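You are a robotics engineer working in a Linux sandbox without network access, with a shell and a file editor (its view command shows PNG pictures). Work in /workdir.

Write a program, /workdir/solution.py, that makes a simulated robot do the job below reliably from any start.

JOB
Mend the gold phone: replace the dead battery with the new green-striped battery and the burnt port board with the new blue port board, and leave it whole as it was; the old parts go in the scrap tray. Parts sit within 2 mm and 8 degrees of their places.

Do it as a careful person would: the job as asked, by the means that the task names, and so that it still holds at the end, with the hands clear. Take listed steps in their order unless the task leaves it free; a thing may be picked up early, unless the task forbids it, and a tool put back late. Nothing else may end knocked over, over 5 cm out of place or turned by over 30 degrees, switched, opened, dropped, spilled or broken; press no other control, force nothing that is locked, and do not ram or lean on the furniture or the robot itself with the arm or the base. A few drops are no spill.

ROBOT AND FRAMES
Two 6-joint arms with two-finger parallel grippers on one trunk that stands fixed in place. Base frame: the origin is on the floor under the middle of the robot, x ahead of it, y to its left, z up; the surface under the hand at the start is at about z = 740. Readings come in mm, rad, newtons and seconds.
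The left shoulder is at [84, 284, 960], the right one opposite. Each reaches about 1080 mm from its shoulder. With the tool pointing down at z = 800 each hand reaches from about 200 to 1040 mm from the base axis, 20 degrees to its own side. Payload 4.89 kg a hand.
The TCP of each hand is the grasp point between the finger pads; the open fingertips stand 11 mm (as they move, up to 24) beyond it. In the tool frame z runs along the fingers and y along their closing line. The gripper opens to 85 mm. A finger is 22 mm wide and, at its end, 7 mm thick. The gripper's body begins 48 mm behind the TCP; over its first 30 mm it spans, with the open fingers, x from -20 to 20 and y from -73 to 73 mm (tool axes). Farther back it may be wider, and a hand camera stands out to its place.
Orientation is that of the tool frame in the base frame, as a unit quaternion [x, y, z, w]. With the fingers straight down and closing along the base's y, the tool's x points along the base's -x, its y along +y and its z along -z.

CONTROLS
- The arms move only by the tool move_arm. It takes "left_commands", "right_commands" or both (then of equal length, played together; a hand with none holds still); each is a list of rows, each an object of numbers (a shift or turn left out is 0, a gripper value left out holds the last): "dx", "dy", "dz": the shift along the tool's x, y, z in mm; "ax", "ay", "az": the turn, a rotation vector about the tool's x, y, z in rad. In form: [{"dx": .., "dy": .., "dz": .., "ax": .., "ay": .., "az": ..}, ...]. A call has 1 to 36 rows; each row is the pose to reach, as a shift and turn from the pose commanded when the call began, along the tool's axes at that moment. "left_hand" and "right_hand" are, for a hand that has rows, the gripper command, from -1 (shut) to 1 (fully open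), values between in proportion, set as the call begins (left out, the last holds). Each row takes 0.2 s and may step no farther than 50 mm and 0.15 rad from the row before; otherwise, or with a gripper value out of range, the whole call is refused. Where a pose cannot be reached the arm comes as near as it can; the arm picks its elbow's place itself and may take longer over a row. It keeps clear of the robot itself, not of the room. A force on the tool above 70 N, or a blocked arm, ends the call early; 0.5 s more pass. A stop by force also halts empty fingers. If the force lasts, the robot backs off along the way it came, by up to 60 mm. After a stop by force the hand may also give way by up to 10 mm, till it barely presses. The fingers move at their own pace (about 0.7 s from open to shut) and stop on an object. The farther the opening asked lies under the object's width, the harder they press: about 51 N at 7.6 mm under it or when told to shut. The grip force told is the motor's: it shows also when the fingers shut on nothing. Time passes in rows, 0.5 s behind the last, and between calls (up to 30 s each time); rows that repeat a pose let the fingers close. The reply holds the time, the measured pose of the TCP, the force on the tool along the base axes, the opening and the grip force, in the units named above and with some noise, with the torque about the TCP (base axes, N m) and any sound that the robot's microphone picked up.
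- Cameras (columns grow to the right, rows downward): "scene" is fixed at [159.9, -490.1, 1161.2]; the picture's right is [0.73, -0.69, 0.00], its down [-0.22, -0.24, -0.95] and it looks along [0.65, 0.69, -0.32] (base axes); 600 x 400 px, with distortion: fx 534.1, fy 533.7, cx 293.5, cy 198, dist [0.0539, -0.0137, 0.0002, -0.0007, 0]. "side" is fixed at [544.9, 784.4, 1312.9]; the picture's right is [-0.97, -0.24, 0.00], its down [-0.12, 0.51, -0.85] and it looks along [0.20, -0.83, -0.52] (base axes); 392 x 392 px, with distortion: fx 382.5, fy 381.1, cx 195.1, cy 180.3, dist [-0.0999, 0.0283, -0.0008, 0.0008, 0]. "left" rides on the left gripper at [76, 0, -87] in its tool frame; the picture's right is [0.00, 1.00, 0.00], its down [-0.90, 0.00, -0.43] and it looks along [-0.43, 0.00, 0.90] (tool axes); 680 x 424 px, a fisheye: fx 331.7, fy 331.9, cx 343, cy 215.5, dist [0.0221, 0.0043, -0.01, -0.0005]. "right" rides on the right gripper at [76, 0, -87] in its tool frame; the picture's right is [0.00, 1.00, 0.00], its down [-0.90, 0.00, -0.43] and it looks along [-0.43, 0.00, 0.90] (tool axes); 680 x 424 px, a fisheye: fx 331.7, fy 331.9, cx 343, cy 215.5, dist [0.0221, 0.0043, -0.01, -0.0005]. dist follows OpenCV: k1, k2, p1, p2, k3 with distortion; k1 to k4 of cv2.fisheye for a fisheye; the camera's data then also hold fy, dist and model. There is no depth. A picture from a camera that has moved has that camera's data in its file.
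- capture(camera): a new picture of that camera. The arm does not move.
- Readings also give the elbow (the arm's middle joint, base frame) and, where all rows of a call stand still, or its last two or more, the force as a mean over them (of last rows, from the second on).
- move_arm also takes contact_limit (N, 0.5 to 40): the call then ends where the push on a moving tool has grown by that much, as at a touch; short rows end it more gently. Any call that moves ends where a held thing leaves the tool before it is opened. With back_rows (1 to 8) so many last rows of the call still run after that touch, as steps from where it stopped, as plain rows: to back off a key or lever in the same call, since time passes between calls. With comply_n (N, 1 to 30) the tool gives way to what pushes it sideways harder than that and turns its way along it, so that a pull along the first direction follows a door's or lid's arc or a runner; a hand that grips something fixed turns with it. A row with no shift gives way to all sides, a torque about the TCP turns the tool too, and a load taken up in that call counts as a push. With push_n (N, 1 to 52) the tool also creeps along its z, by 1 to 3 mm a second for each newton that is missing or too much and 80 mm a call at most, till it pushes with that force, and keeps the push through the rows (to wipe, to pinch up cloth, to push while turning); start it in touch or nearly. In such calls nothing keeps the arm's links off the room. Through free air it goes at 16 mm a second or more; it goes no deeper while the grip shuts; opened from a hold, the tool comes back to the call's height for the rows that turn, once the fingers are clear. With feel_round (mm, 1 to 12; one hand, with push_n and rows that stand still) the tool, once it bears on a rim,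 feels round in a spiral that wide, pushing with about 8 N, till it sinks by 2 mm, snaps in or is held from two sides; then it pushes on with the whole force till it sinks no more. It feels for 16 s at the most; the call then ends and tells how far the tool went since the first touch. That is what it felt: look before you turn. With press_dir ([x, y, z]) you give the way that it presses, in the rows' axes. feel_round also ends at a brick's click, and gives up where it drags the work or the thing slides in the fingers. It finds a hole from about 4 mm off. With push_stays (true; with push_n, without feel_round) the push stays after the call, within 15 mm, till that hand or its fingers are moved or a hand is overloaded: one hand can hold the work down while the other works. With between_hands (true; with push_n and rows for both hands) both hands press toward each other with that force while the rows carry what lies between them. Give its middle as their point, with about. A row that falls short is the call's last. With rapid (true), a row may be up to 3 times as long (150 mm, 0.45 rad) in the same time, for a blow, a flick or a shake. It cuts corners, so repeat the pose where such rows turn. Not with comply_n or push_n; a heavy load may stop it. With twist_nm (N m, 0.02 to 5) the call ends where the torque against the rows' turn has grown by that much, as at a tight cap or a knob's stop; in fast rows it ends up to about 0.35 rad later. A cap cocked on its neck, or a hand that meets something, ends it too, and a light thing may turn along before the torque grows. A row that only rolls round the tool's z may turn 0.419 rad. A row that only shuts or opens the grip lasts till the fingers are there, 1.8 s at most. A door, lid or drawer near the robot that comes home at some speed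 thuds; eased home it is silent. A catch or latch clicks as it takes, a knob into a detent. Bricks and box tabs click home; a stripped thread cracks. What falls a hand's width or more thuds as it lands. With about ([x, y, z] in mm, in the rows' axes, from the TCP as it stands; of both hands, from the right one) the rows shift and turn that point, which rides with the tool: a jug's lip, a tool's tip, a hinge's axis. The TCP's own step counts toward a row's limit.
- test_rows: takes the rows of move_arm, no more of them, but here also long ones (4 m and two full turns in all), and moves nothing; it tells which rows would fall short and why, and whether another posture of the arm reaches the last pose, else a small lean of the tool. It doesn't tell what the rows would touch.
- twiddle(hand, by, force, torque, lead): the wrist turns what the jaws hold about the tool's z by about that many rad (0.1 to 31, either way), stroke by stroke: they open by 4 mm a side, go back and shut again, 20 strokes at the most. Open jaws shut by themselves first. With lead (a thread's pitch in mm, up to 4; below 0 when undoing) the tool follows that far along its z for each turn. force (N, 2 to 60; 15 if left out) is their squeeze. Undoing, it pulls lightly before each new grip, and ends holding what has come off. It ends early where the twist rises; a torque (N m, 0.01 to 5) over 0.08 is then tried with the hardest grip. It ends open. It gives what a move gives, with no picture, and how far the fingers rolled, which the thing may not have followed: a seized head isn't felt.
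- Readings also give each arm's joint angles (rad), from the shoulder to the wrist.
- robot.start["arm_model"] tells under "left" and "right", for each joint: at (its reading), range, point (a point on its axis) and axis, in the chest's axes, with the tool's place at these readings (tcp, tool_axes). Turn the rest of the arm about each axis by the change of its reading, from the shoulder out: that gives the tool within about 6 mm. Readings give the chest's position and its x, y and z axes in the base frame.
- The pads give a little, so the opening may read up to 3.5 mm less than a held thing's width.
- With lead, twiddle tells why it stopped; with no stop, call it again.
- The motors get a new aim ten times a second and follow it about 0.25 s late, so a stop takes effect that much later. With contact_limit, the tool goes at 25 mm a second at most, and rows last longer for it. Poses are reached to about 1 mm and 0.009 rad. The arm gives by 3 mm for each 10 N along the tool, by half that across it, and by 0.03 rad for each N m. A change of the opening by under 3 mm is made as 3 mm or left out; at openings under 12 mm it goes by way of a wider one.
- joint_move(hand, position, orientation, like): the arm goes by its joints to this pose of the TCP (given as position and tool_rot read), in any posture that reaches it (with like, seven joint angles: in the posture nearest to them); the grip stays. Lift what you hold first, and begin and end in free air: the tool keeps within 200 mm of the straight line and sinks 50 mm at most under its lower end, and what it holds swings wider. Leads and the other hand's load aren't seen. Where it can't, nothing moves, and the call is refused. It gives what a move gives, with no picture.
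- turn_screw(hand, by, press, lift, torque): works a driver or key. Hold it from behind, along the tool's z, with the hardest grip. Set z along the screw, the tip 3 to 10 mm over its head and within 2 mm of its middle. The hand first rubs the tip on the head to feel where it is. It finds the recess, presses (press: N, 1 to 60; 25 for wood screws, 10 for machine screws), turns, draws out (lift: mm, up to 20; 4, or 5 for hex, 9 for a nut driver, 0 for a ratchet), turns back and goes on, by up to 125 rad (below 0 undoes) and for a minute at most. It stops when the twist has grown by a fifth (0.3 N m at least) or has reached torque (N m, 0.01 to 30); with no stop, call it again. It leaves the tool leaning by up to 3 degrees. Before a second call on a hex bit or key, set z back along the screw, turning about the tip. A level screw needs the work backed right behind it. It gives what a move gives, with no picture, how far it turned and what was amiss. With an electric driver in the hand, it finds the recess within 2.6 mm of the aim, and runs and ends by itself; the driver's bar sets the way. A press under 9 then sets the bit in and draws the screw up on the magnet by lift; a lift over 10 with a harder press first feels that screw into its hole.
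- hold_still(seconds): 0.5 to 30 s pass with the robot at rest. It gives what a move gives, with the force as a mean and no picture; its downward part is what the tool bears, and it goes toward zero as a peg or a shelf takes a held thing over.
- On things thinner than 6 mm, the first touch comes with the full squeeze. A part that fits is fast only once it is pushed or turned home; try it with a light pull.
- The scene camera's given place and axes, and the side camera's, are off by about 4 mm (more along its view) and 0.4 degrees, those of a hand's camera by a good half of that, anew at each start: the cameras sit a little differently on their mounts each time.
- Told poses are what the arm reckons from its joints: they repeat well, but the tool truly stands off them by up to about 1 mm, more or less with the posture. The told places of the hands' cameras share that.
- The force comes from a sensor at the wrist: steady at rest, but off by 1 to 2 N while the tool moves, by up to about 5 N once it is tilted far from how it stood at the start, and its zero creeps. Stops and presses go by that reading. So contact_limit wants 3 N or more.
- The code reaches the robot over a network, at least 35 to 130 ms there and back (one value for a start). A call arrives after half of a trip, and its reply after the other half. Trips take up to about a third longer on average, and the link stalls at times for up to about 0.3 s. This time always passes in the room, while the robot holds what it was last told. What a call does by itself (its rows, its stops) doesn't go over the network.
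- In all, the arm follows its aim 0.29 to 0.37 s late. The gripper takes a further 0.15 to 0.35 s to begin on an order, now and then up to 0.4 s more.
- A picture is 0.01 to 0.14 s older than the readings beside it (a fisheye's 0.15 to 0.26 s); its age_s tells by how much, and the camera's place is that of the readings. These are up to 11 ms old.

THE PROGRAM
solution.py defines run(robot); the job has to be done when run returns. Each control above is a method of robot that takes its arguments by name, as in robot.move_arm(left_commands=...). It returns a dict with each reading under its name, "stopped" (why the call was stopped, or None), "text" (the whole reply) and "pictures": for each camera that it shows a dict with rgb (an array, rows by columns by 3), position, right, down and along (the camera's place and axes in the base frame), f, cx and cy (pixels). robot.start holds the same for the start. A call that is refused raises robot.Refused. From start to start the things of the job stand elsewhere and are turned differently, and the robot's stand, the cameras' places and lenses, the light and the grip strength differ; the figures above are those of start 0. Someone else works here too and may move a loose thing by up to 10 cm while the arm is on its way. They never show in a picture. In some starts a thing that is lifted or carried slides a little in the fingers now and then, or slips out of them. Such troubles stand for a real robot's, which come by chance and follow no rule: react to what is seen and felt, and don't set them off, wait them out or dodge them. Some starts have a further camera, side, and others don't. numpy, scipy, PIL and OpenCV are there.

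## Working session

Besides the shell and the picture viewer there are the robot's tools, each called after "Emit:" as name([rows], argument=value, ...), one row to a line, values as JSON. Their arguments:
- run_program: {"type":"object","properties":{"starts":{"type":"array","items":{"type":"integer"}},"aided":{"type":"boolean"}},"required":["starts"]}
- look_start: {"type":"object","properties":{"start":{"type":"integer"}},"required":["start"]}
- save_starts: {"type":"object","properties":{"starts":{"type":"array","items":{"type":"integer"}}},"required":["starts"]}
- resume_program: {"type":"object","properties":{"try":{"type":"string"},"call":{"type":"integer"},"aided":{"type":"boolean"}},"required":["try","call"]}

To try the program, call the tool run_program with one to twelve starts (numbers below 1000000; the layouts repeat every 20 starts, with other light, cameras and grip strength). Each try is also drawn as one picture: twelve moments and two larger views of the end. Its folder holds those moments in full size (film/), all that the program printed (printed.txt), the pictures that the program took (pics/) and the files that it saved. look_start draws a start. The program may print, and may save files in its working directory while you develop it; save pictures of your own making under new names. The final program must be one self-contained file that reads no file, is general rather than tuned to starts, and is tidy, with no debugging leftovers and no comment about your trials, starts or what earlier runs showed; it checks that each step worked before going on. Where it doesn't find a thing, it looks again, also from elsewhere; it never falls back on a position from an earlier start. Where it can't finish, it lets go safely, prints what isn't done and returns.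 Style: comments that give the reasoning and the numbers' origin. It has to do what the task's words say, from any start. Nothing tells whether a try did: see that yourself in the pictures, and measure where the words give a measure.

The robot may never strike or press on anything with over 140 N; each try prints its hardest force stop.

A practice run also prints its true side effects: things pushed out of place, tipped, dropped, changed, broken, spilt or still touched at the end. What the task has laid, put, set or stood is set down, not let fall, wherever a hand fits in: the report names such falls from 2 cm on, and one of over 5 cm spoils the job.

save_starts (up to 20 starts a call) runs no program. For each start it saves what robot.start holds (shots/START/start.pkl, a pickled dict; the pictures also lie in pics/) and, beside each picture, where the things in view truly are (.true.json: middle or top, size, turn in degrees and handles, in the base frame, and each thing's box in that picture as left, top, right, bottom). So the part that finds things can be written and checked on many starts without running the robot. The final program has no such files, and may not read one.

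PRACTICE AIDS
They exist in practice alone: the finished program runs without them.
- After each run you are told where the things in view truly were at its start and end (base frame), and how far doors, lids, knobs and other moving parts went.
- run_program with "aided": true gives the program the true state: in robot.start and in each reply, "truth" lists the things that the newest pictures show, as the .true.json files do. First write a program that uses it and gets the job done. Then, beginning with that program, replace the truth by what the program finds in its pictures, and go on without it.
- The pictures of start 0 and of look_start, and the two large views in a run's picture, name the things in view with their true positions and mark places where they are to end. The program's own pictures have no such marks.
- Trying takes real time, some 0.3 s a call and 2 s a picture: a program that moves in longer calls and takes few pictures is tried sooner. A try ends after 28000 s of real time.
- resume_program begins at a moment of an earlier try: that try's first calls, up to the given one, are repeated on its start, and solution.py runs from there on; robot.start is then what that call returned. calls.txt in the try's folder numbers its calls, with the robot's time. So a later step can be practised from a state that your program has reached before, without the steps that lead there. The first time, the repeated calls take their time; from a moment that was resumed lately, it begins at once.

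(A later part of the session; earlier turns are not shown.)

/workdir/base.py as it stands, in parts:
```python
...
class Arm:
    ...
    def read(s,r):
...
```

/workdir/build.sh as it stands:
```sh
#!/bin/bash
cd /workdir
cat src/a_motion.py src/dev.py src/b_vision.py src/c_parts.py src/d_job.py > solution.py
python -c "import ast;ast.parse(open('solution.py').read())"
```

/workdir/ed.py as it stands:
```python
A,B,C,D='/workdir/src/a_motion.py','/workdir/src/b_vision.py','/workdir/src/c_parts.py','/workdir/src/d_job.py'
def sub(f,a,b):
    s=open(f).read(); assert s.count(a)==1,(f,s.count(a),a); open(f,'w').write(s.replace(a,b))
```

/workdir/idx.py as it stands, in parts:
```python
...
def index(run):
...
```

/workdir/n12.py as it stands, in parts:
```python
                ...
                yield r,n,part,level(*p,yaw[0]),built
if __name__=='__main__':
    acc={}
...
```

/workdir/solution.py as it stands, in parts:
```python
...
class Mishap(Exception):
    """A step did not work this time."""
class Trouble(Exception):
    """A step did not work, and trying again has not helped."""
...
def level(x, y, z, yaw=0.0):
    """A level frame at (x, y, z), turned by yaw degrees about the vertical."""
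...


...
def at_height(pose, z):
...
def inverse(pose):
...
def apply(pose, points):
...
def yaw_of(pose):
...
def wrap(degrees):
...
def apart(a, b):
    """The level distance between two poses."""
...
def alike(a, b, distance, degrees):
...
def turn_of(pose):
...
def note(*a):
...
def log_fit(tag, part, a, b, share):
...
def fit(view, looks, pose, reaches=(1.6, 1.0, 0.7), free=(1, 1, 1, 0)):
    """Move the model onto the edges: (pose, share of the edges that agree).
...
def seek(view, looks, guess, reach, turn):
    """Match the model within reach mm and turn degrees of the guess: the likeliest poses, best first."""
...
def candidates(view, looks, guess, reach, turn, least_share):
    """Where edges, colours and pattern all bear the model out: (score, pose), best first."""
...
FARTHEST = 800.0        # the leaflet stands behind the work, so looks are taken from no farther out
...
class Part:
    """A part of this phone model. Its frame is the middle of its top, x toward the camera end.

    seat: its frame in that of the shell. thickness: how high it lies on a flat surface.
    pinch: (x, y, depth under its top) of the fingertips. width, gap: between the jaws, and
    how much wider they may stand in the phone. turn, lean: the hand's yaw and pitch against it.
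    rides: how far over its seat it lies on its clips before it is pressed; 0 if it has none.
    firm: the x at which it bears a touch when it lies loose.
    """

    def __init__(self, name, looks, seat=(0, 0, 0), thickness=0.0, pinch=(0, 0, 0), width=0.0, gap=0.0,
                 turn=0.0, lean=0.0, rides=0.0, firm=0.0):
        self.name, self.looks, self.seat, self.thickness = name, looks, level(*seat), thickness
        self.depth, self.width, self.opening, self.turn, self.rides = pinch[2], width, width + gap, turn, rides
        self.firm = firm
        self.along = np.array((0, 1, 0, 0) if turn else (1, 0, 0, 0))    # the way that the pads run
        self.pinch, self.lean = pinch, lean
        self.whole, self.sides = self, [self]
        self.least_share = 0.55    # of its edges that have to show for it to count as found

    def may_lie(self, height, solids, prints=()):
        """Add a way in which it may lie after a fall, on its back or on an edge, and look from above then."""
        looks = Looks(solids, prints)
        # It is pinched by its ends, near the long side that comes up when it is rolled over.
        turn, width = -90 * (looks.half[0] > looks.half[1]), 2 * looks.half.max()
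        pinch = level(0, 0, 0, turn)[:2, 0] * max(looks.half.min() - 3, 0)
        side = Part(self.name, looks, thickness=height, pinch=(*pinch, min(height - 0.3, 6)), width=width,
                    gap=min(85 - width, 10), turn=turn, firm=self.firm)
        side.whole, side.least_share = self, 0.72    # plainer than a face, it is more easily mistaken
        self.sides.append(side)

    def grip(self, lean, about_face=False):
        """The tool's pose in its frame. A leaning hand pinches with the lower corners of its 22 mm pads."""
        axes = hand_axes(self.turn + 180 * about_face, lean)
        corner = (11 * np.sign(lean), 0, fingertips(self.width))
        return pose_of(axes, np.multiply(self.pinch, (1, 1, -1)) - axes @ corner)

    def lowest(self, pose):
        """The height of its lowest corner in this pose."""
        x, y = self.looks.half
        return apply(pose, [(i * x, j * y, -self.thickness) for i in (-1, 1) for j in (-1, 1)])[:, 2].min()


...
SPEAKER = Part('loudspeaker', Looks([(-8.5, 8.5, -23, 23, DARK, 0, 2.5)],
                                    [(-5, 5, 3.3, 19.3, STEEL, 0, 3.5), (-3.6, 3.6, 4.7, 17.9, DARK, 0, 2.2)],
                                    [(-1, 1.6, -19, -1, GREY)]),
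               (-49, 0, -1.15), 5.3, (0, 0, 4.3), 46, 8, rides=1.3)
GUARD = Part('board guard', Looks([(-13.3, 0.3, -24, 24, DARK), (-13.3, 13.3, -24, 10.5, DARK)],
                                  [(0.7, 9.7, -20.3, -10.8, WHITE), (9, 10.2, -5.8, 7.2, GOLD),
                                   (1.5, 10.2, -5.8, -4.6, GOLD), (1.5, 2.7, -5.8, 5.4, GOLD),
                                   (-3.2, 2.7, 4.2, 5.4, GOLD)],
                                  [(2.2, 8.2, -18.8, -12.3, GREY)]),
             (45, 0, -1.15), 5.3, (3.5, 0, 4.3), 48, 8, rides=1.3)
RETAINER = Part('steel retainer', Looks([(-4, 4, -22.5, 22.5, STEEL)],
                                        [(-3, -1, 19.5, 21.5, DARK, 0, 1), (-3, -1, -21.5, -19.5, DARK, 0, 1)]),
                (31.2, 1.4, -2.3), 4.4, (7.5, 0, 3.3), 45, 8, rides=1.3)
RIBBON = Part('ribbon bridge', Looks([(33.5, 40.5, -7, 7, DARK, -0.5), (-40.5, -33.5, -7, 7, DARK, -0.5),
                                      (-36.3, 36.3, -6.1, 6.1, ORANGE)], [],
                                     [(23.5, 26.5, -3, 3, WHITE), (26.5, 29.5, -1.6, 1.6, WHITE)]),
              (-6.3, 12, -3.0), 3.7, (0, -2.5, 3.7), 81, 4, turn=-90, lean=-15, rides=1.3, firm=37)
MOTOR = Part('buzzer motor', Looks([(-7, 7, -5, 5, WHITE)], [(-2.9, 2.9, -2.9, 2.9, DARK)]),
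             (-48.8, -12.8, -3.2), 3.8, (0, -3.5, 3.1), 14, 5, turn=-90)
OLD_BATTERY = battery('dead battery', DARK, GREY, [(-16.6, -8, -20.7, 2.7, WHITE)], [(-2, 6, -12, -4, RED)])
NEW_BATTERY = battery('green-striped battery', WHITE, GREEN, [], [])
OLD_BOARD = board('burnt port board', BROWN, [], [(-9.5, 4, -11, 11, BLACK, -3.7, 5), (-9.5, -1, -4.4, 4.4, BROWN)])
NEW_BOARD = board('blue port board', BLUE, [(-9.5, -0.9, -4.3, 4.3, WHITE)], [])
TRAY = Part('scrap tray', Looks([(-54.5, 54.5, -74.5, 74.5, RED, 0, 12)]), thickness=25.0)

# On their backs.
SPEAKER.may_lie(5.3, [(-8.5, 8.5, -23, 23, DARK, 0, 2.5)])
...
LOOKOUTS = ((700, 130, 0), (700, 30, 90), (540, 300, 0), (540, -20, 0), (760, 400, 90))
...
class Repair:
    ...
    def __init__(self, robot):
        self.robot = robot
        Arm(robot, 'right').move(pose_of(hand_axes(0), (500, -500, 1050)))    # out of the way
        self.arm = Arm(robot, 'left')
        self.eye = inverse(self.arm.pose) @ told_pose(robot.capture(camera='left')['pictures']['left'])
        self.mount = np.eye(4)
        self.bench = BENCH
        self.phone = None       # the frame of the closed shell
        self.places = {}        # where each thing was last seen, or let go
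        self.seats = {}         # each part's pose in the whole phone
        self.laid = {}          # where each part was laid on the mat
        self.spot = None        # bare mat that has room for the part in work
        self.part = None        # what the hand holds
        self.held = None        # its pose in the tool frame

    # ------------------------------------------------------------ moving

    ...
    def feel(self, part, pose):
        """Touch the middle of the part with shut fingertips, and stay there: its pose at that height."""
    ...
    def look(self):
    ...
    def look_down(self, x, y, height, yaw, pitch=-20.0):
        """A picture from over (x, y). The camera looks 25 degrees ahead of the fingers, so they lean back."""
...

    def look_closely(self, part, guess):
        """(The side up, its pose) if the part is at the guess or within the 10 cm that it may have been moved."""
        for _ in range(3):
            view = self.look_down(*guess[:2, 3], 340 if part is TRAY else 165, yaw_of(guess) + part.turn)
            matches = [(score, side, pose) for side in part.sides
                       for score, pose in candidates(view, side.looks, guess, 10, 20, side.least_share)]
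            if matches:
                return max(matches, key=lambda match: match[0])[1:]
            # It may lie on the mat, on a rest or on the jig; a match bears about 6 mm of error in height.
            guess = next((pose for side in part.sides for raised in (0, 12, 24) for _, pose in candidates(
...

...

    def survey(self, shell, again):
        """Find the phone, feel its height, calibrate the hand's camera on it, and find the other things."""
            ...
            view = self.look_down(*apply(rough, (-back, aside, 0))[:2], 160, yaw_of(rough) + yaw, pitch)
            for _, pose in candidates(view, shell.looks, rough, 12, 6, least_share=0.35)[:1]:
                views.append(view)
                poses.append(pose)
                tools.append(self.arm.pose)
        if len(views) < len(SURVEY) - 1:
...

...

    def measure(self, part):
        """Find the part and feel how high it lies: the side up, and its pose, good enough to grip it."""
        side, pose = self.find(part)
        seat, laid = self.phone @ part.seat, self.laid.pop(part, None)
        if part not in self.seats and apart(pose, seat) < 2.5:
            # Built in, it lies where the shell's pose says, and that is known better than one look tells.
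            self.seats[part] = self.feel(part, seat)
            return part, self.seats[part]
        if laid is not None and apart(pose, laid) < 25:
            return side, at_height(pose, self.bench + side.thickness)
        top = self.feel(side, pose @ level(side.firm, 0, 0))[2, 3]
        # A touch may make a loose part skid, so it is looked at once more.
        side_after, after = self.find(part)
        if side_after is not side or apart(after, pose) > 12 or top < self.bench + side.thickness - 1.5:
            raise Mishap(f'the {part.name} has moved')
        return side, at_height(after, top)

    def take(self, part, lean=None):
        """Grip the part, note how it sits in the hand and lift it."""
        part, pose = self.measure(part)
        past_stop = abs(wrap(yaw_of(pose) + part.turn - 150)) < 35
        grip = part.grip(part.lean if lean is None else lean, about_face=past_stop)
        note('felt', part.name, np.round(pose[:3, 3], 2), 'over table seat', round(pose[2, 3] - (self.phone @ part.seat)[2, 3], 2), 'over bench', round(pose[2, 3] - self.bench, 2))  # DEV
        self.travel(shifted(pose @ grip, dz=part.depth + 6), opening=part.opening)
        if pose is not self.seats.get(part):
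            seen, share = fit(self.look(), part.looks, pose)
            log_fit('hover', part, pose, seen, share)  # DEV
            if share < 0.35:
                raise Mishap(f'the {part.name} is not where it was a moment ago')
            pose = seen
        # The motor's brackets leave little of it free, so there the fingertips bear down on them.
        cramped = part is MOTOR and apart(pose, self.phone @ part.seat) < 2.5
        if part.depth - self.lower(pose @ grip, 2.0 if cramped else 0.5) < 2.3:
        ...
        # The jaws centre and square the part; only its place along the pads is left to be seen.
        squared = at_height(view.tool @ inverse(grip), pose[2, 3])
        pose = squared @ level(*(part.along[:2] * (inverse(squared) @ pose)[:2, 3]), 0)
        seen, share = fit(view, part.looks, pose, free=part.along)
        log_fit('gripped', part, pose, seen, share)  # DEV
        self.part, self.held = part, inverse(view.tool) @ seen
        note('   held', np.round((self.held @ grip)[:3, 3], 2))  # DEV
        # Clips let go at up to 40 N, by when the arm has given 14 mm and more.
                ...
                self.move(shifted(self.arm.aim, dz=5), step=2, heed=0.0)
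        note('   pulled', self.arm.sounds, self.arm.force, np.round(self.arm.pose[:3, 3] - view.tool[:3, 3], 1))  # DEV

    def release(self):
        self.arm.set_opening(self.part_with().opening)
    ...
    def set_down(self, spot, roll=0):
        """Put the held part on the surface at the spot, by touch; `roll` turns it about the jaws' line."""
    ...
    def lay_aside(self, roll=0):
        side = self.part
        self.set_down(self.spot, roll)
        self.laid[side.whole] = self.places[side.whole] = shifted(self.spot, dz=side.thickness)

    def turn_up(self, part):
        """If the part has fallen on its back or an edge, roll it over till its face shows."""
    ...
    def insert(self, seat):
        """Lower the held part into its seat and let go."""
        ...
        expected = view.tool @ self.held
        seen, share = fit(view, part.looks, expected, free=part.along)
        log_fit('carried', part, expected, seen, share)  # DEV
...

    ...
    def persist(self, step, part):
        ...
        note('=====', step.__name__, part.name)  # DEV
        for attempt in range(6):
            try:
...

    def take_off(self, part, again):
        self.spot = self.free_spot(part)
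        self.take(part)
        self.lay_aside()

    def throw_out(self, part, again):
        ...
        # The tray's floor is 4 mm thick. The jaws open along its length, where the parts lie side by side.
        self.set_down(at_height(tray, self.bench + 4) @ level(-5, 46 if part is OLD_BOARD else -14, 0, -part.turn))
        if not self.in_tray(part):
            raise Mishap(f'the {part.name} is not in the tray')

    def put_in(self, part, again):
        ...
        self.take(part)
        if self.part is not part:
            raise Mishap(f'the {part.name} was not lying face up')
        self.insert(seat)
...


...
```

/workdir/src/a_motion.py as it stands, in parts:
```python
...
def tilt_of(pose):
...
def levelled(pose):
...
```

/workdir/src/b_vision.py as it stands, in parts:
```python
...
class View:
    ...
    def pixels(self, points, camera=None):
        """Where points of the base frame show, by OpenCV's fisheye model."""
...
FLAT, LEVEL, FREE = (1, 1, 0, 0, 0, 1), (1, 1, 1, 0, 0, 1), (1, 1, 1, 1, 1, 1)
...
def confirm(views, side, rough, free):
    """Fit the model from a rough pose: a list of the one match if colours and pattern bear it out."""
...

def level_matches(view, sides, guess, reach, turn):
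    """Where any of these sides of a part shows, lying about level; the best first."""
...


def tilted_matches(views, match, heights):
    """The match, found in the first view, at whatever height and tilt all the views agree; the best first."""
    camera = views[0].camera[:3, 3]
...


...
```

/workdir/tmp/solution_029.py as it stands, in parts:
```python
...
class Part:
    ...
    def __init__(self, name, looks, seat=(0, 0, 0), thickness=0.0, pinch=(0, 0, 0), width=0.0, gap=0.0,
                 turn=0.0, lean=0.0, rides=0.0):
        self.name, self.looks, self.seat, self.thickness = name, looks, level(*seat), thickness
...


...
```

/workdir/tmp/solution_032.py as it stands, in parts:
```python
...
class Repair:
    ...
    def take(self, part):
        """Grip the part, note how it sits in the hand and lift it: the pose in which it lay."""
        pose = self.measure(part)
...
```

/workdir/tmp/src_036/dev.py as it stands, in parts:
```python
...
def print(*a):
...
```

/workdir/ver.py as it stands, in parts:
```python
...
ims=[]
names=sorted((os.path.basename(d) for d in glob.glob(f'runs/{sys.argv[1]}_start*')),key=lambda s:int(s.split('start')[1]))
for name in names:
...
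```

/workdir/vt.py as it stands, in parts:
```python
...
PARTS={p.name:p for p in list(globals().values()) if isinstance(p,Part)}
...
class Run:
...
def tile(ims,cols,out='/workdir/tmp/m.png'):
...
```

```bash
cd /workdir && cat > tmp/e.py <<'E'
import sys;sys.path.insert(0,'/workdir')
from ed import *
s=open(B).read()
a=s.index('def level_matches(');b=s.index('def tilted_matches')
s=s[:a]+'''def level_matches(view, sides, guesses, reach, turn):
    """Where any of these sides of a part shows near the guesses, lying about level; the best first."""
    matches = [match for side in sides for guess in guesses
               for rough in (guess, *seek(view, side.looks, guess, reach, turn))
               for match in confirm([view], side, rough, LEVEL)]
    # Of two ways round that look alike, the one nearer the guess is to win.
    matches.sort(key=lambda match: 0.15 * abs(yaw_of(inverse(guesses[0]) @ match.pose)) / 180 - match.score)
    return [match for i, match in enumerate(matches)
            if not any(other.side is match.side and alike(other.pose, match.pose, 5, 20) for other in matches[:i])]


'''+s[b:]
open(B,'w').write(s)
sub(B,'''all the views agree; the best first."""''','''all the views agree."""''')
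s=open(D).read()
a=s.index('    def look_closely(');b=s.index('    def survey(')
s=s[:a]+'''    def look_closely(self, part, guess, all_round):
        """The best match of the part at the guess, or None.

        One view from above does for a part that lies level; its height and tilt take two more.
        """
        yaw = yaw_of(guess) + part.turn
        views = [self.look_down(*guess[:2, 3], 340 if part is TRAY else 165, yaw)]
        matches = level_matches(views[0], part.sides, [guess], 10, 20)
        if matches and (all_round or matches[0].share < matches[0].side.least_share):
            # The camera steps toward the fingers' side, so that they hide no more of the part.
            stand = level(*matches[0].pose[:3, 3], yaw_of(views[0].tool))
            views += [self.look_down(*apply(stand, (45, aside, 0))[:2], 165, yaw) for aside in (-55, 55)]
            # Nothing that it can lie on is higher than the phone.
            matches = [found for match in matches[:3] for found in tilted_matches(
                views, match, self.bench + match.side.thickness + np.arange(0, 36, 5))]
            matches.sort(key=lambda match: -match.score)
            for m in matches[:3]: note('   tilted', round(m.score, 2), round(m.share, 2), part.sides.index(m.side), np.round(m.pose[:3, 3], 1), np.round(np.degrees(turn_of(m.pose)), 1), 'tilt', round(tilt_of(m.pose), 1))  # DEV
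            if matches: note('POSE', part.name, '|', part.sides.index(matches[0].side), '|', matches[0].pose.tolist())  # DEV
        return next((match for match in matches if match.share >= match.side.least_share), None)

    def clues(self, part):
        """Where the part may be: where it was last, then wherever its like shows around there or from afar."""
        last = self.places.get(part)
        if last is not None:
            yield last
            # It may have been moved by 10 cm, or have fallen on the mat, on a rest or on the jig.
            view = self.look_down(*last[:2, 3], 340 if part is TRAY else 230, yaw_of(last) + part.turn)
            for side in part.sides:
                guesses = [at_height(last, self.bench + side.thickness + raised) for raised in (0, 12, 24)]
                yield from (match.pose for match in level_matches(view, [side], guesses, 120, 180)[:2])
        for x, y, yaw in LOOKOUTS:
            view = self.look_down(x, y, 340, yaw)
            middle = level(x, y, self.bench + part.thickness + 10, 0 if last is None else yaw_of(last))
            for match in level_matches(view, [part], [middle], 280, 180)[:3]:
                if match.pose[0, 3] < FARTHEST + 130:
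                    yield match.pose

    def find(self, part, all_round=False):
        """Which side of the part is up, and its pose."""
        note('find', part.name)  # DEV
        for guess in self.clues(part):
            match = self.look_closely(part, guess, all_round)
            if match:
                self.places[part] = levelled(match.pose)
                if match.side is not part: note('   SIDE', part.sides.index(match.side), np.round(match.pose[:3, 3], 1), round(yaw_of(match.pose)))  # DEV
                return match.side, match.pose
        raise Trouble(f'the {part.name} is nowhere to be seen')

'''+s[b:]
a=s.index('    def measure(');b=s.index("        note('felt'")
s=s[:a]+'''    def measure(self, part):
        """Find the part: how to hold it, and its pose, good enough to grip it."""
        side, pose = self.find(part)
        seat, laid = self.phone @ part.seat, self.laid.pop(part, None)
        if part not in self.seats and apart(pose, seat) < 2.5:
            # Built in, it lies where the shell's pose says, and that is known better than one look tells.
            self.seats[part] = self.feel(part, seat)
            return part, self.seats[part]
        if laid is not None and apart(pose, laid) < 25:
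            return side, at_height(levelled(pose), self.bench + side.thickness)
        side, pose = self.find(part, all_round=True)
        # Three views tell the height of a corner to about a millimetre.
        if np.ptp(side.corners(pose)) < 2.5:
            pose = levelled(pose)
            if side.lowest(pose) < self.bench + 1.5:
                pose = at_height(pose, self.bench + side.thickness)
        if np.linalg.norm((pose - seat)[:3, 3]) < 2.5:
            return side, pose
        # What is in the fingers' way is found out by touch: each fumble leads on to the next grip.
        # First come those with the jaws' line nearest to level (in steps of 10 degrees).
        holds = sorted(side.holds, key=lambda hold: abs((pose @ hold.grip(0))[2, 1]) // 0.17)
        self.fumbles += 1
        return holds[(self.fumbles - 1) % len(holds)], pose

    def take(self, part, lean=None):
        """Grip the part, note how it sits in the hand and lift it."""
        part, pose = self.measure(part)
        past_stop = abs(wrap(yaw_of(pose) + part.turn - 155)) < 40
        grip = part.grip(part.lean if lean is None else lean, about_face=past_stop)
        note('hold', part.pinch, part.turn, 'tilt', round(tilt_of(pose), 1))  # DEV
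'''+s[b:]
open(D,'w').write(s)
sub(D,"""            for _, pose in candidates(view, shell.looks, rough, 12, 6, least_share=0.35)[:1]:
                views.append(view)
                poses.append(pose)
""","""            matches = level_matches(view, [shell], [rough], 12, 6)
            if matches and matches[0].share > 0.35:
                views.append(view)
                poses.append(matches[0].pose)
""")
sub(D,"fit(self.look(), part.looks, pose)","fit([self.look()], part.looks, pose)")
sub(D,"fit(view, part.looks, pose, free=part.along)","fit([view], part.looks, pose, free=part.along)")
sub(D,"fit(view, part.looks, expected, free=part.along)","fit([view], part.looks, expected, free=part.along)")
sub(D,"cramped = part is MOTOR and apart(pose, self.phone @ part.seat) < 2.5","cramped = part is MOTOR and np.linalg.norm((pose - self.phone @ part.seat)[:3, 3]) < 2.5")
sub(D,"        self.part, self.held = part, inverse(view.tool) @ seen\n","        self.part, self.held, self.fumbles = part, inverse(view.tool) @ seen, 0\n")
sub(D,"        self.held = None        # its pose in the tool frame\n","        self.held = None        # its pose in the tool frame\n        self.fumbles = 0        # grips tried in vain since the last that took\n")
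sub(D,"""        side = self.part
        self.set_down""","""        side = self.part
        # Gripped about face, the part cannot be turned all the way back.
        if abs(yaw_of(self.spot @ inverse(self.held))) > 150:
            self.spot = self.spot @ level(0, 0, 0, 45)
        self.set_down""")
sub(D,"""        if self.part is not part:
            raise Mishap(f'the {part.name} was not lying face up')""","""        if self.part is not part or not lay_level:
            raise Mishap(f'the {part.name} was not lying flat and face up')""")
sub(D,"""        self.take(part)
        if self.part is not part or not lay_level:""","""        pose = self.take(part)
        if self.part is not part or tilt_of(pose) > 0.1:""")
sub(D,"""np.round(self.arm.pose[:3, 3] - view.tool[:3, 3], 1))  # DEV
""","""np.round(self.arm.pose[:3, 3] - view.tool[:3, 3], 1))  # DEV
        return pose
""")
sub(D,"        squared = at_height(view.tool @ inverse(grip), pose[2, 3])\n        pose = squared @ level(*(part.along[:2] * (inverse(squared) @ pose)[:2, 3]), 0)\n        seen, share = fit([view], part.looks, pose, free=part.along)\n        log_fit('gripped', part, pose, seen, share)",
"        squared = view.tool @ inverse(grip)\n        squared = squared @ level(*(np.add(part.along[:3], (0, 0, 1)) * (inverse(squared) @ pose)[:3, 3]))\n        seen, share = fit([view], part.looks, squared, free=part.along)\n        log_fit('gripped', part, squared, seen, share)")
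sub(D,'"""Grip the part, note how it sits in the hand and lift it."""','"""Grip the part, note how it sits in the hand and lift it: the pose in which it lay."""')
sub(D,"for attempt in range(6):","for attempt in range(12):")
sub(C,"""    firm: the x at which it bears a touch when it lies loose.
""","")
sub(C,", rides=0.0, firm=0.0):",", rides=0.0):")
sub(C,"        self.firm = firm\n","")
sub(C,", firm=self.firm)",")")
sub(C,", firm=37)",")")
sub(C,"np.array((0, 1, 0, 0) if turn else (1, 0, 0, 0))","np.array((0, 1, 0, 0, 0, 0) if turn else (1, 0, 0, 0, 0, 0))")
sub(C,"self.whole, self.sides = self, [self]","self.whole, self.sides, self.holds = self, [self], [self]")
sub(C,"    def grip(self,",'''    def may_be_held(self, *holds):
        """Add other grips, each (x, y, width, turn), for when it has fallen somewhere awkward."""
        for x, y, width, turn in holds:
            hold = Part(self.name, self.looks, thickness=self.thickness, pinch=(x, y, self.depth), width=width,
                        gap=min(85 - width, 7), turn=turn)
            hold.whole = self
            self.holds.append(hold)

    def grip(self,''')
sub(C,'''    def lowest(self, pose):
        """The height of its lowest corner in this pose."""
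        x, y = self.looks.half
        return apply(pose, [(i * x, j * y, -self.thickness) for i in (-1, 1) for j in (-1, 1)])[:, 2].min()
''','''    def corners(self, pose):
        """The heights of the corners of its underside in this pose."""
        x, y = self.looks.half
        return apply(pose, [(i * x, j * y, -self.thickness) for i in (-1, 1) for j in (-1, 1)])[:, 2]

    def lowest(self, pose):
        return self.corners(pose).min()
''')
sub(C,"# On their backs.",'''SHELL.may_be_held((-35, 0, 58, 0), (35, 0, 58, 0), (-55, 0, 58, 0), (55, 0, 58, 0))
SPEAKER.may_be_held((0, 0, 17, -90), (0, 22, 17, -90), (0, -22, 17, -90), (-10, 0, 46, 0), (10, 0, 46, 0))
GUARD.may_be_held((0, -7, 26.6, -90), (-6.5, 24, 13.6, -90), (0, -24, 26.6, -90), (-14, 0, 48, 0))
RETAINER.may_be_held((0, 0, 8, -90), (0, 22, 8, -90), (0, -22, 8, -90), (-7.5, 0, 45, 0))
RIBBON.may_be_held((-44.5, 0, 14, 0), (44.5, 0, 14, 0), (0, 10, 81, -90), (0, -10, 81, -90))    # only by its plugs
MOTOR.may_be_held((0, 0, 10, 0), (0, 9, 14, -90), (-10, 0, 10, 0), (10, 0, 10, 0), (0, -9, 14, -90))
for each in (OLD_BATTERY, NEW_BATTERY):
    each.may_be_held((0, 6, 60, -90), (-22, 0, 48, 0), (22, 0, 48, 0), (0, 24, 60, -90), (0, -27, 60, -90))
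for each in (OLD_BOARD, NEW_BOARD):
    each.may_be_held((-5.2, 8, 8.8, -90), (-13, 0, 8.6, 0), (-5.2, -10, 8.8, -90))

# On their backs.''')
E
python tmp/e.py; ./build.sh; cat src/chaos.py >> solution.py; python -c "import ast;ast.parse(open('solution.py').read())"; grep -n "candidates" src/[abcd]_[mvpj]*.py
```

```text
(no output)
```

```bash
cd /workdir && cat > tmp/e.py <<'E'
import sys;sys.path.insert(0,'/workdir')
from ed import *
sub(D,"""        self.set_down(at_height(tray, self.bench + 4) @ level(-5, 46 if part is OLD_BOARD else -14, 0, -part.turn))
""","""        aside = min(46, 55 - self.part.opening / 2) if part is OLD_BOARD else -14
        spot = at_height(tray, self.bench + 4) @ level(-5, aside, 0, -self.part.turn)
        self.set_down(spot @ level(0, 0, 0, 180 * (abs(yaw_of(spot @ inverse(self.held))) > 90)))
""")
E
python tmp/e.py; ./build.sh; cat src/chaos.py >> solution.py
```

```text
(no output)
```

Emit:
run_program(starts=[9,10,11,12,13,15], aided=true)

```text
start 9: the program ran to its end; ended at 820 s after 452 calls; force stops 0; side effects: none; picture: runs/038_start9/film.png
truly, at the start (base frame, mm): green-striped battery middle [671.0, -25.0, 755.0], turned -97.0 degrees; blue port board middle [655.0, -117.0, 755.0], turned -97.0 degrees; phone mid frame middle [739.0, 147.0, 765.0], turned -90.0 degrees; gold back shell middle [739.0, 147.0, 767.0], turned -90.0 degrees; scrap top [798.0, -30.0, 744.0], turned -88.0 degrees; spares rest middle [661.0, -72.0, 746.0], turned -97.0 degrees; ribbed rest middle [759.0, 347.0, 745.0], turned -90.0 degrees; scrap tray middle [798.0, -30.0, 752.0], turned -88.0 degrees; new display middle [572.0, -382.0, 753.0], turned 180.0 degrees; display rest middle [622.0, -382.0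, 746.0], turned -90.0 degrees; rubber press pad middle [677.0, -382.0, 757.0], turned -90.0 degrees; yellow sim card middle [681.0, 575.0, 753.0], turned -90.0 degrees
truly, at the end (base frame, mm): green-striped battery middle [671.0, -25.0, 755.0], turned -97.0 degrees; blue port board middle [655.0, -117.0, 755.0], turned -97.0 degrees; steel buzzer motor middle [690.0, 134.0, 766.0], turned -90.0 degrees; phone mid frame middle [739.0, 147.0, 765.0], turned -90.0 degrees; orange ribbon bridge middle [733.0, 159.0, 767.0], turned -90.0 degrees; steel retainer middle [703.0, 241.0, 752.0], turned 144.0 degrees; black board guard middle [509.0, 146.0, 743.0], turned -90.0 degrees; loudspeaker unit middle [569.0, 146.0, 743.0], turned -90.0 degrees; gold back shell middle [542.0, 244.0, 744.0], turned -90.0 degrees; dead battery middle [737.0, 147.0, 765.0], turned -90.0 degrees; burnt port board middle [690.0, 147.0, 766.0], turned -90.0 degrees; scrap top [798.0, -30.0, 744.0], turned -88.0 degrees; ribbed rest middle [778.0, 330.0, 745.0], turned -85.0 degrees; steel board shield middle [831.0, 575.0, 755.0], turned -90.0 degrees; yellow sim card middle [681.0, 575.0, 753.0], turned -90.0 degrees; new display middle [572.0, -382.0, 753.0], turned 180.0 degrees
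(test) the gold back shell dropped; trying again
(test) the loudspeaker dropped; trying again
(test) the steel retainer dropped; trying again
something keeps the fingers from the steel retainer; trying again
something keeps the fingers from the steel retainer; trying again
something keeps the fingers from the steel retainer; trying again
the fingers missed the steel retainer; trying again
the fingers missed the steel retainer; trying again
something keeps the fingers from the steel retainer; trying again
something keeps the fingers from the steel retainer; trying again
the fingers missed the steel retainer; trying again
the fingers missed the steel retainer; trying again
the fingers missed the steel retainer; trying again
the fingers missed the steel retainer; trying again
Giving up: the steel retainer keeps giving trouble. Not done: take off the steel retainer, take off the ribbon bridge, scrap the dead battery, take off the buzzer motor, scrap the burnt port board, fit the blue port board, fit the buzzer motor, fit the green-striped battery, fit the ribbon bridge, fit the steel retainer, fit the board guard, fit the loudspeaker, fit the gold back shell, check on the dead battery, check on the burnt port board

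start 10: the program ran to its end; ended at 335 s after 153 calls; force stops 0; side effects: none; picture: runs/038_start10/film.png
truly, at the start (base frame, mm): green-striped battery middle [694.0, 24.0, 755.0], turned -81.0 degrees; blue port board middle [704.0, -69.0, 755.0], turned -81.0 degrees; phone mid frame middle [739.0, 147.0, 765.0], turned -90.0 degrees; gold back shell middle [739.0, 147.0, 767.0], turned -90.0 degrees; scrap top [836.0, -48.0, 744.0], turned -90.0 degrees; yellow sim card middle [681.0, 575.0, 753.0], turned -90.0 degrees; coin motor middle [754.0, 567.0, 755.0], turned -90.0 degrees; ribbed rest middle [759.0, 347.0, 745.0], turned -90.0 degrees; ringer speaker middle [681.0, 647.0, 755.0], turned -90.0 degrees; spares rest middle [698.0, -24.0, 746.0], turned -81.0 degrees; white torch module middle [754.0, 619.0, 755.0], turned -90.0 degrees; new display middle [572.0, -382.0, 753.0], turned 180.0 degrees; steel board shield middle [831.0, 575.0, 755.0], turned -90.0 degrees; module rest middle [759.0, 647.0, 746.0], turned -90.0 degrees; square camera middle [754.0, 672.0, 755.0], turned -90.0 degrees; display rest middle [622.0, -382.0, 746.0], turned -90.0 degrees
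truly, at the end (base frame, mm): green-striped battery middle [694.0, 24.0, 755.0], turned -81.0 degrees; blue port board middle [704.0, -69.0, 755.0], turned -81.0 degrees; steel buzzer motor middle [690.0, 134.0, 766.0], turned -90.0 degrees; phone mid frame middle [739.0, 147.0, 765.0], turned -90.0 degrees; orange ribbon bridge middle [733.0, 159.0, 767.0], turned -90.0 degrees; steel retainer middle [770.0, 148.0, 767.0], turned -90.0 degrees; black board guard middle [784.0, 147.0, 767.0], turned -90.0 degrees; loudspeaker unit middle [645.0, 122.0, 750.0], turned -159.0 degrees; gold back shell middle [541.0, 245.0, 744.0], turned -90.0 degrees; dead battery middle [737.0, 147.0, 765.0], turned -90.0 degrees; burnt port board middle [690.0, 147.0, 766.0], turned -90.0 degrees; scrap top [836.0, -48.0, 744.0], turned -90.0 degrees; ribbed rest middle [759.0, 347.0, 745.0], turned -90.0 degrees; coin motor middle [754.0, 567.0, 755.0], turned -90.0 degrees; steel board shield middle [831.0, 575.0, 755.0], turned -90.0 degrees; yellow sim card middle [681.0, 575.0, 753.0], turned -90.0 degrees
(test) the gold back shell dropped; trying again
(test) the loudspeaker dropped; trying again
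Giving up: the loudspeaker is nowhere to be seen. Not done: take off the loudspeaker, take off the board guard, take off the steel retainer, take off the ribbon bridge, scrap the dead battery, take off the buzzer motor, scrap the burnt port board, fit the blue port board, fit the buzzer motor, fit the green-striped battery, fit the ribbon bridge, fit the steel retainer, fit the board guard, fit the loudspeaker, fit the gold back shell, check on the dead battery, check on the burnt port board

start 11: the program ran to its end; ended at 1003 s after 554 calls; force stops 0; side effects: none; picture: runs/038_start11/film.png
truly, at the start (base frame, mm): green-striped battery middle [647.0, 87.0, 755.0], turned -84.0 degrees; blue port board middle [653.0, -6.0, 755.0], turned -84.0 degrees; phone mid frame middle [739.0, 247.0, 765.0], turned -90.0 degrees; gold back shell middle [739.0, 247.0, 767.0], turned -90.0 degrees; scrap top [789.0, 109.0, 744.0], turned -88.0 degrees; spares rest middle [648.0, 38.0, 746.0], turned -84.0 degrees; new display middle [572.0, -282.0, 753.0], turned -180.0 degrees; scrap tray middle [789.0, 109.0, 752.0], turned -88.0 degrees; display rest middle [622.0, -282.0, 746.0], turned -90.0 degrees; rubber press pad middle [677.0, -282.0, 757.0], turned -90.0 degrees; ribbed rest middle [759.0, 447.0, 745.0], turned -90.0 degrees; yellow sim card middle [681.0, 675.0, 753.0], turned -90.0 degrees
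truly, at the end (base frame, mm): green-striped battery middle [647.0, 87.0, 755.0], turned -84.0 degrees; blue port board middle [653.0, -6.0, 755.0], turned -84.0 degrees; steel buzzer motor middle [656.0, 310.0, 742.0], turned -80.0 degrees; phone mid frame middle [739.0, 247.0, 765.0], turned -90.0 degrees; orange ribbon bridge middle [562.0, 319.0, 742.0], turned -90.0 degrees; steel retainer middle [597.0, 210.0, 742.0], turned -90.0 degrees; black board guard middle [488.0, 246.0, 743.0], turned -89.0 degrees; loudspeaker unit middle [551.0, 259.0, 743.0], turned -90.0 degrees; gold back shell middle [543.0, 391.0, 744.0], turned -89.0 degrees; dead battery middle [789.0, 95.0, 746.0], turned -88.0 degrees; burnt port board middle [690.0, 247.0, 766.0], turned -90.0 degrees; scrap top [789.0, 109.0, 744.0], turned -88.0 degrees; ribbed rest middle [759.0, 447.0, 745.0], turned -90.0 degrees; red frame middle [637.0, -517.0, 756.0], turned -180.0 degrees; scrap tray middle [789.0, 109.0, 752.0], turned -88.0 degrees; spares rest middle [648.0, 38.0, 746.0], turned -84.0 degrees
(test) the gold back shell dropped; trying again
(test) the loudspeaker dropped; trying again
(test) the board guard dropped; trying again
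(test) the steel retainer dropped; trying again
(test) the ribbon bridge dropped; trying again
(test) the buzzer motor dropped; trying again
something keeps the fingers from the buzzer motor; trying again
something keeps the fingers from the buzzer motor; trying again
something keeps the fingers from the buzzer motor; trying again
something keeps the fingers from the buzzer motor; trying again
something keeps the fingers from the buzzer motor; trying again
something keeps the fingers from the buzzer motor; trying again
something keeps the fingers from the buzzer motor; trying again
something keeps the fingers from the buzzer motor; trying again
something keeps the fingers from the buzzer motor; trying again
something keeps the fingers from the buzzer motor; trying again
something keeps the fingers from the buzzer motor; trying again
Giving up: the buzzer motor keeps giving trouble. Not done: take off the buzzer motor, scrap the burnt port board, fit the blue port board, fit the buzzer motor, fit the green-striped battery, fit the ribbon bridge, fit the steel retainer, fit the board guard, fit the loudspeaker, fit the gold back shell, check on the dead battery, check on the burnt port board

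start 12: the program ran to its end; ended at 1492 s after 882 calls; force stops 0; side effects: none; picture: runs/038_start12/film.png
truly, at the start (base frame, mm): green-striped battery middle [617.0, 13.0, 755.0], turned -125.0 degrees; blue port board middle [561.0, -61.0, 755.0], turned -125.0 degrees; phone mid frame middle [739.0, 147.0, 765.0], turned -90.0 degrees; gold back shell middle [739.0, 147.0, 767.0], turned -90.0 degrees; scrap top [786.0, -108.0, 744.0], turned -127.0 degrees; ribbed rest middle [759.0, 347.0, 745.0], turned -90.0 degrees; yellow sim card middle [681.0, 575.0, 753.0], turned -90.0 degrees; coin motor middle [754.0, 567.0, 755.0], turned -90.0 degrees; white torch module middle [754.0, 619.0, 755.0], turned -90.0 degrees; steel board shield middle [831.0, 575.0, 755.0], turned -90.0 degrees; ringer speaker middle [681.0, 647.0, 755.0], turned -90.0 degrees; spares rest middle [587.0, -24.0, 746.0], turned -125.0 degrees; module rest middle [759.0, 647.0, 746.0], turned -90.0 degrees; new display middle [572.0, -382.0, 753.0], turned 180.0 degrees; square camera middle [754.0, 672.0, 755.0], turned -90.0 degrees; white number pad middle [831.0, 652.0, 755.0], turned -90.0 degrees
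truly, at the end (base frame, mm): green-striped battery middle [737.0, 147.0, 765.0], turned -90.0 degrees; blue port board middle [690.0, 147.0, 766.0], turned -89.0 degrees; steel buzzer motor middle [690.0, 134.0, 766.0], turned -90.0 degrees; phone mid frame middle [739.0, 147.0, 765.0], turned -90.0 degrees; orange ribbon bridge middle [733.0, 159.0, 767.0], turned -90.0 degrees; steel retainer middle [616.0, 257.0, 742.0], turned -60.0 degrees; black board guard middle [524.0, 143.0, 743.0], turned -89.0 degrees; loudspeaker unit middle [584.0, 146.0, 743.0], turned -90.0 degrees; gold back shell middle [542.0, 242.0, 744.0], turned -90.0 degrees; dead battery middle [778.0, -120.0, 746.0], turned -127.0 degrees; burnt port board middle [811.0, -69.0, 746.0], turned -38.0 degrees; scrap top [785.0, -108.0, 744.0], turned -127.0 degrees; ribbed rest middle [759.0, 347.0, 745.0], turned -90.0 degrees; new display middle [572.0, -382.0, 753.0], turned 180.0 degrees; red frame middle [637.0, -617.0, 756.0], turned 180.0 degrees; display rest middle [622.0, -382.0, 746.0], turned -90.0 degrees
the board guard slipped out of the fingers; trying again
(test) the steel retainer dropped; trying again
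(test) the dead battery dropped; trying again
something keeps the fingers from the buzzer motor; trying again
the fingers missed the buzzer motor; trying again
(test) the buzzer motor dropped; trying again
(test) the blue port board dropped; trying again
something keeps the fingers from the blue port board; trying again
the green-striped battery was not lying flat and face up; trying again
(test) the steel retainer dropped; trying again
something keeps the fingers from the steel retainer; trying again
something keeps the fingers from the steel retainer; trying again
something keeps the fingers from the steel retainer; trying again
something keeps the fingers from the steel retainer; trying again
something keeps the fingers from the steel retainer; trying again
something keeps the fingers from the steel retainer; trying again
something keeps the fingers from the steel retainer; trying again
something keeps the fingers from the steel retainer; trying again
something keeps the fingers from the steel retainer; trying again
something keeps the fingers from the steel retainer; trying again
something keeps the fingers from the steel retainer; trying again
Giving up: the steel retainer keeps giving trouble. Not done: fit the steel retainer, fit the board guard, fit the loudspeaker, fit the gold back shell, check on the dead battery, check on the burnt port board

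start 13: the program ran to its end; ended at 704 s after 399 calls; force stops 0; side effects: none; picture: runs/038_start13/film.png
truly, at the start (base frame, mm): green-striped battery middle [656.0, 29.0, 755.0], turned -83.0 degrees; blue port board middle [664.0, -64.0, 755.0], turned -83.0 degrees; phone mid frame middle [739.0, 147.0, 765.0], turned -90.0 degrees; gold back shell middle [739.0, 147.0, 767.0], turned -90.0 degrees; scrap top [799.0, -51.0, 744.0], turned -93.0 degrees; ribbed rest middle [759.0, 347.0, 745.0], turned -90.0 degrees; spares rest middle [658.0, -19.0, 746.0], turned -83.0 degrees; yellow sim card middle [681.0, 575.0, 753.0], turned -90.0 degrees; coin motor middle [754.0, 567.0, 755.0], turned -90.0 degrees; ringer speaker middle [681.0, 647.0, 755.0], turned -90.0 degrees; white torch module middle [754.0, 619.0, 755.0], turned -90.0 degrees; scrap tray middle [799.0, -51.0, 752.0], turned -93.0 degrees; steel board shield middle [831.0, 575.0, 755.0], turned -90.0 degrees; new display middle [572.0, -382.0, 753.0], turned 180.0 degrees; module rest middle [759.0, 647.0, 746.0], turned -90.0 degrees; display rest middle [622.0, -382.0, 746.0], turned -90.0 degrees
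truly, at the end (base frame, mm): green-striped battery middle [656.0, 29.0, 755.0], turned -83.0 degrees; blue port board middle [664.0, -64.0, 755.0], turned -83.0 degrees; steel buzzer motor middle [690.0, 134.0, 766.0], turned -90.0 degrees; phone mid frame middle [739.0, 147.0, 765.0], turned -90.0 degrees; orange ribbon bridge middle [733.0, 159.0, 767.0], turned -90.0 degrees; steel retainer middle [686.0, 239.0, 748.0], turned -90.0 degrees; black board guard middle [518.0, 147.0, 743.0], turned -90.0 degrees; loudspeaker unit middle [578.0, 147.0, 743.0], turned -90.0 degrees; gold back shell middle [542.0, 261.0, 744.0], turned -91.0 degrees; dead battery middle [737.0, 147.0, 765.0], turned -90.0 degrees; burnt port board middle [690.0, 147.0, 766.0], turned -90.0 degrees; scrap top [799.0, -51.0, 744.0], turned -93.0 degrees; ribbed rest middle [763.0, 345.0, 745.0], turned -90.0 degrees; new display middle [572.0, -382.0, 753.0], turned 180.0 degrees; red frame middle [637.0, -617.0, 756.0], turned 180.0 degrees; coin motor middle [754.0, 567.0, 755.0], turned -90.0 degrees
(test) the gold back shell dropped; trying again
(test) the steel retainer dropped; trying again
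something keeps the fingers from the steel retainer; trying again
the steel retainer is not where it was a moment ago; trying again
something keeps the fingers from the steel retainer; trying again
something keeps the fingers from the steel retainer; trying again
the fingers missed the steel retainer; trying again
the fingers missed the steel retainer; trying again
something keeps the fingers from the steel retainer; trying again
the fingers missed the steel retainer; trying again
the steel retainer is not where it was a moment ago; trying again
the fingers missed the steel retainer; trying again
the fingers missed the steel retainer; trying again
Giving up: the steel retainer keeps giving trouble. Not done: take off the steel retainer, take off the ribbon bridge, scrap the dead battery, take off the buzzer motor, scrap the burnt port board, fit the blue port board, fit the buzzer motor, fit the green-striped battery, fit the ribbon bridge, fit the steel retainer, fit the board guard, fit the loudspeaker, fit the gold back shell, check on the dead battery, check on the burnt port board

start 15: the program ran to its end; ended at 308 s after 141 calls; force stops 0; side effects: none; picture: runs/038_start15/film.png
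truly, at the start (base frame, mm): green-striped battery middle [590.0, 11.0, 755.0], turned -58.0 degrees; blue port board middle [635.0, -70.0, 755.0], turned -58.0 degrees; phone mid frame middle [739.0, 147.0, 765.0], turned -90.0 degrees; gold back shell middle [739.0, 147.0, 767.0], turned -90.0 degrees; scrap top [796.0, -13.0, 744.0], turned -102.0 degrees; yellow sim card middle [681.0, 575.0, 753.0], turned -90.0 degrees; ribbed rest middle [759.0, 347.0, 745.0], turned -90.0 degrees; coin motor middle [754.0, 567.0, 755.0], turned -90.0 degrees; spares rest middle [612.0, -32.0, 746.0], turned -58.0 degrees; ringer speaker middle [681.0, 647.0, 755.0], turned -90.0 degrees; white torch module middle [754.0, 619.0, 755.0], turned -90.0 degrees; steel board shield middle [831.0, 575.0, 755.0], turned -90.0 degrees; module rest middle [759.0, 647.0, 746.0], turned -90.0 degrees; square camera middle [754.0, 672.0, 755.0], turned -90.0 degrees; scrap tray middle [796.0, -13.0, 752.0], turned -102.0 degrees; green menu pad middle [681.0, 722.0, 755.0], turned -90.0 degrees
truly, at the end (base frame, mm): green-striped battery middle [590.0, 11.0, 755.0], turned -58.0 degrees; blue port board middle [635.0, -70.0, 755.0], turned -58.0 degrees; steel buzzer motor middle [690.0, 134.0, 766.0], turned -90.0 degrees; phone mid frame middle [739.0, 147.0, 765.0], turned -90.0 degrees; orange ribbon bridge middle [733.0, 159.0, 767.0], turned -90.0 degrees; steel retainer middle [770.0, 148.0, 767.0], turned -90.0 degrees; black board guard middle [784.0, 147.0, 767.0], turned -90.0 degrees; loudspeaker unit middle [658.0, 157.0, 761.0], turned -79.0 degrees; gold back shell middle [542.0, 326.0, 744.0], turned -90.0 degrees; dead battery middle [737.0, 147.0, 765.0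], turned -90.0 degrees; burnt port board middle [690.0, 147.0, 766.0], turned -90.0 degrees; scrap top [796.0, -13.0, 744.0], turned -102.0 degrees; ribbed rest middle [759.0, 347.0, 745.0], turned -90.0 degrees; coin motor middle [754.0, 567.0, 755.0], turned -90.0 degrees; steel board shield middle [831.0, 575.0, 755.0], turned -90.0 degrees; yellow sim card middle [681.0, 575.0, 753.0], turned -90.0 degrees
(test) the gold back shell dropped; trying again
(test) the loudspeaker dropped; trying again
Giving up: the loudspeaker is nowhere to be seen. Not done: take off the loudspeaker, take off the board guard, take off the steel retainer, take off the ribbon bridge, scrap the dead battery, take off the buzzer motor, scrap the burnt port board, fit the blue port board, fit the buzzer motor, fit the green-striped battery, fit the ribbon bridge, fit the steel retainer, fit the board guard, fit the loudspeaker, fit the gold back shell, check on the dead battery, check on the burnt port board
```

```bash
cd /workdir && cat > drops.py <<'E'
from vt import *
def crop(r,n,at,side=None,pose=None,half=62,z=3.4):
    v=r.view(n);c=v.pixels(np.array([at]))[0];im=cv2.imread(r.files[n])
    M=np.float32([[z,0,z*(half-c[0])],[0,z,z*(half-c[1])]]);o=cv2.warpAffine(im,M,(int(2*half*z),)*2,flags=cv2.INTER_CUBIC)
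    o=(255*(o/255.)**.75).astype(np.uint8)
    if side is not None:
        for p in v.pixels(apply(pose,side.looks.points)): cv2.circle(o,tuple(int(round(x)) for x in M@(*p,1)),1,(0,255,0),-1)
    return o
def events(r):
    n=0;ev=[]
    for i,l in enumerate(r.lines):
        if l.startswith('PIC'): n=int(l.split()[1])
        if l.startswith('DROP') or 'slipped out' in l: ev.append(dict(n=n+1,l=l,poses=[],i=i))
        if l.startswith('POSE') and ev:
            a=l[5:].split('|');ev[-1]['poses'].append((n,PARTS[a[0].strip()].sides[int(a[1])],np.array(eval(a[2]))))
    return ev
if __name__=='__main__':
  ims=[]
  for d in sorted(glob.glob(f'runs/{sys.argv[1]}_start*')):
    r=Run(os.path.basename(d));ev=events(r)
    if any('Giving up' in l for l in r.lines) and ev:
        e=ev[-1];print(d,e['l'],e['n'],[(n,s.whole.sides.index(s),np.round(p[:3,3]).tolist(),round(tilt_of(p))) for n,s,p in e['poses'][:3]])
        if e['poses']:
            n,s,p=e['poses'][0];row=[crop(r,k,p[:3,3],s if k!=n-2 else None,p,half=62 if s.looks.radius<45 else 150,z=2.2 if s.looks.radius<45 else .91) for k in (n-2,n-1,n)]
        else: row=[cv2.resize(cv2.imread(r.files[k])[12:412,140:540],(272,272)) for k in range(e['n'],e['n']+3)]
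        cv2.putText(row[0],d[14:],(4,14),0,.5,(0,255,255),2);ims+=row
  tile(ims,6)
E
python drops.py 038
```

```text
runs/038_start10 DROP loudspeaker 2 7 [590.2 117.1 799. ] 32 [(38, 1, [718.0, 112.0, 769.0], 34), (42, 1, [772.0, 190.0, 779.0], 20), (45, 1, [762.0, 106.0, 750.0], 22)]
runs/038_start11 DROP buzzer motor 4 11 [624.5 395.4 802. ] 92 [(98, 0, [655.0, 309.0, 745.0], 1), (104, 0, [655.0, 309.0, 745.0], 5), (110, 0, [656.0, 309.0, 745.0], 5)]
runs/038_start12 DROP steel retainer 4 12 [702.5 217.2 799.3] 169 [(171, 2, [699.0, 228.0, 781.0], 14), (178, 1, [616.0, 256.0, 744.0], 26), (185, 1, [617.0, 256.0, 744.0], 26)]
runs/038_start13 DROP steel retainer 5 12 [646.  300.1 800.2] 40 [(43, 2, [646.0, 296.0, 746.0], 24), (46, 2, [647.0, 294.0, 747.0], 23), (51, 2, [646.0, 292.0, 746.0], 24)]
runs/038_start15 DROP loudspeaker 2 7 [577.5 147.7 799.3] 31 [(36, 1, [682.0, 106.0, 748.0], 9), (39, 1, [684.0, 105.0, 754.0], 26)]
runs/038_start9 DROP steel retainer 6 11 [610.6 333.6 799.5] 49 [(54, 2, [659.0, 434.0, 752.0], 21), (57, 2, [657.0, 434.0, 774.0], 26), (61, 2, [652.0, 444.0, 747.0], 25)]
```

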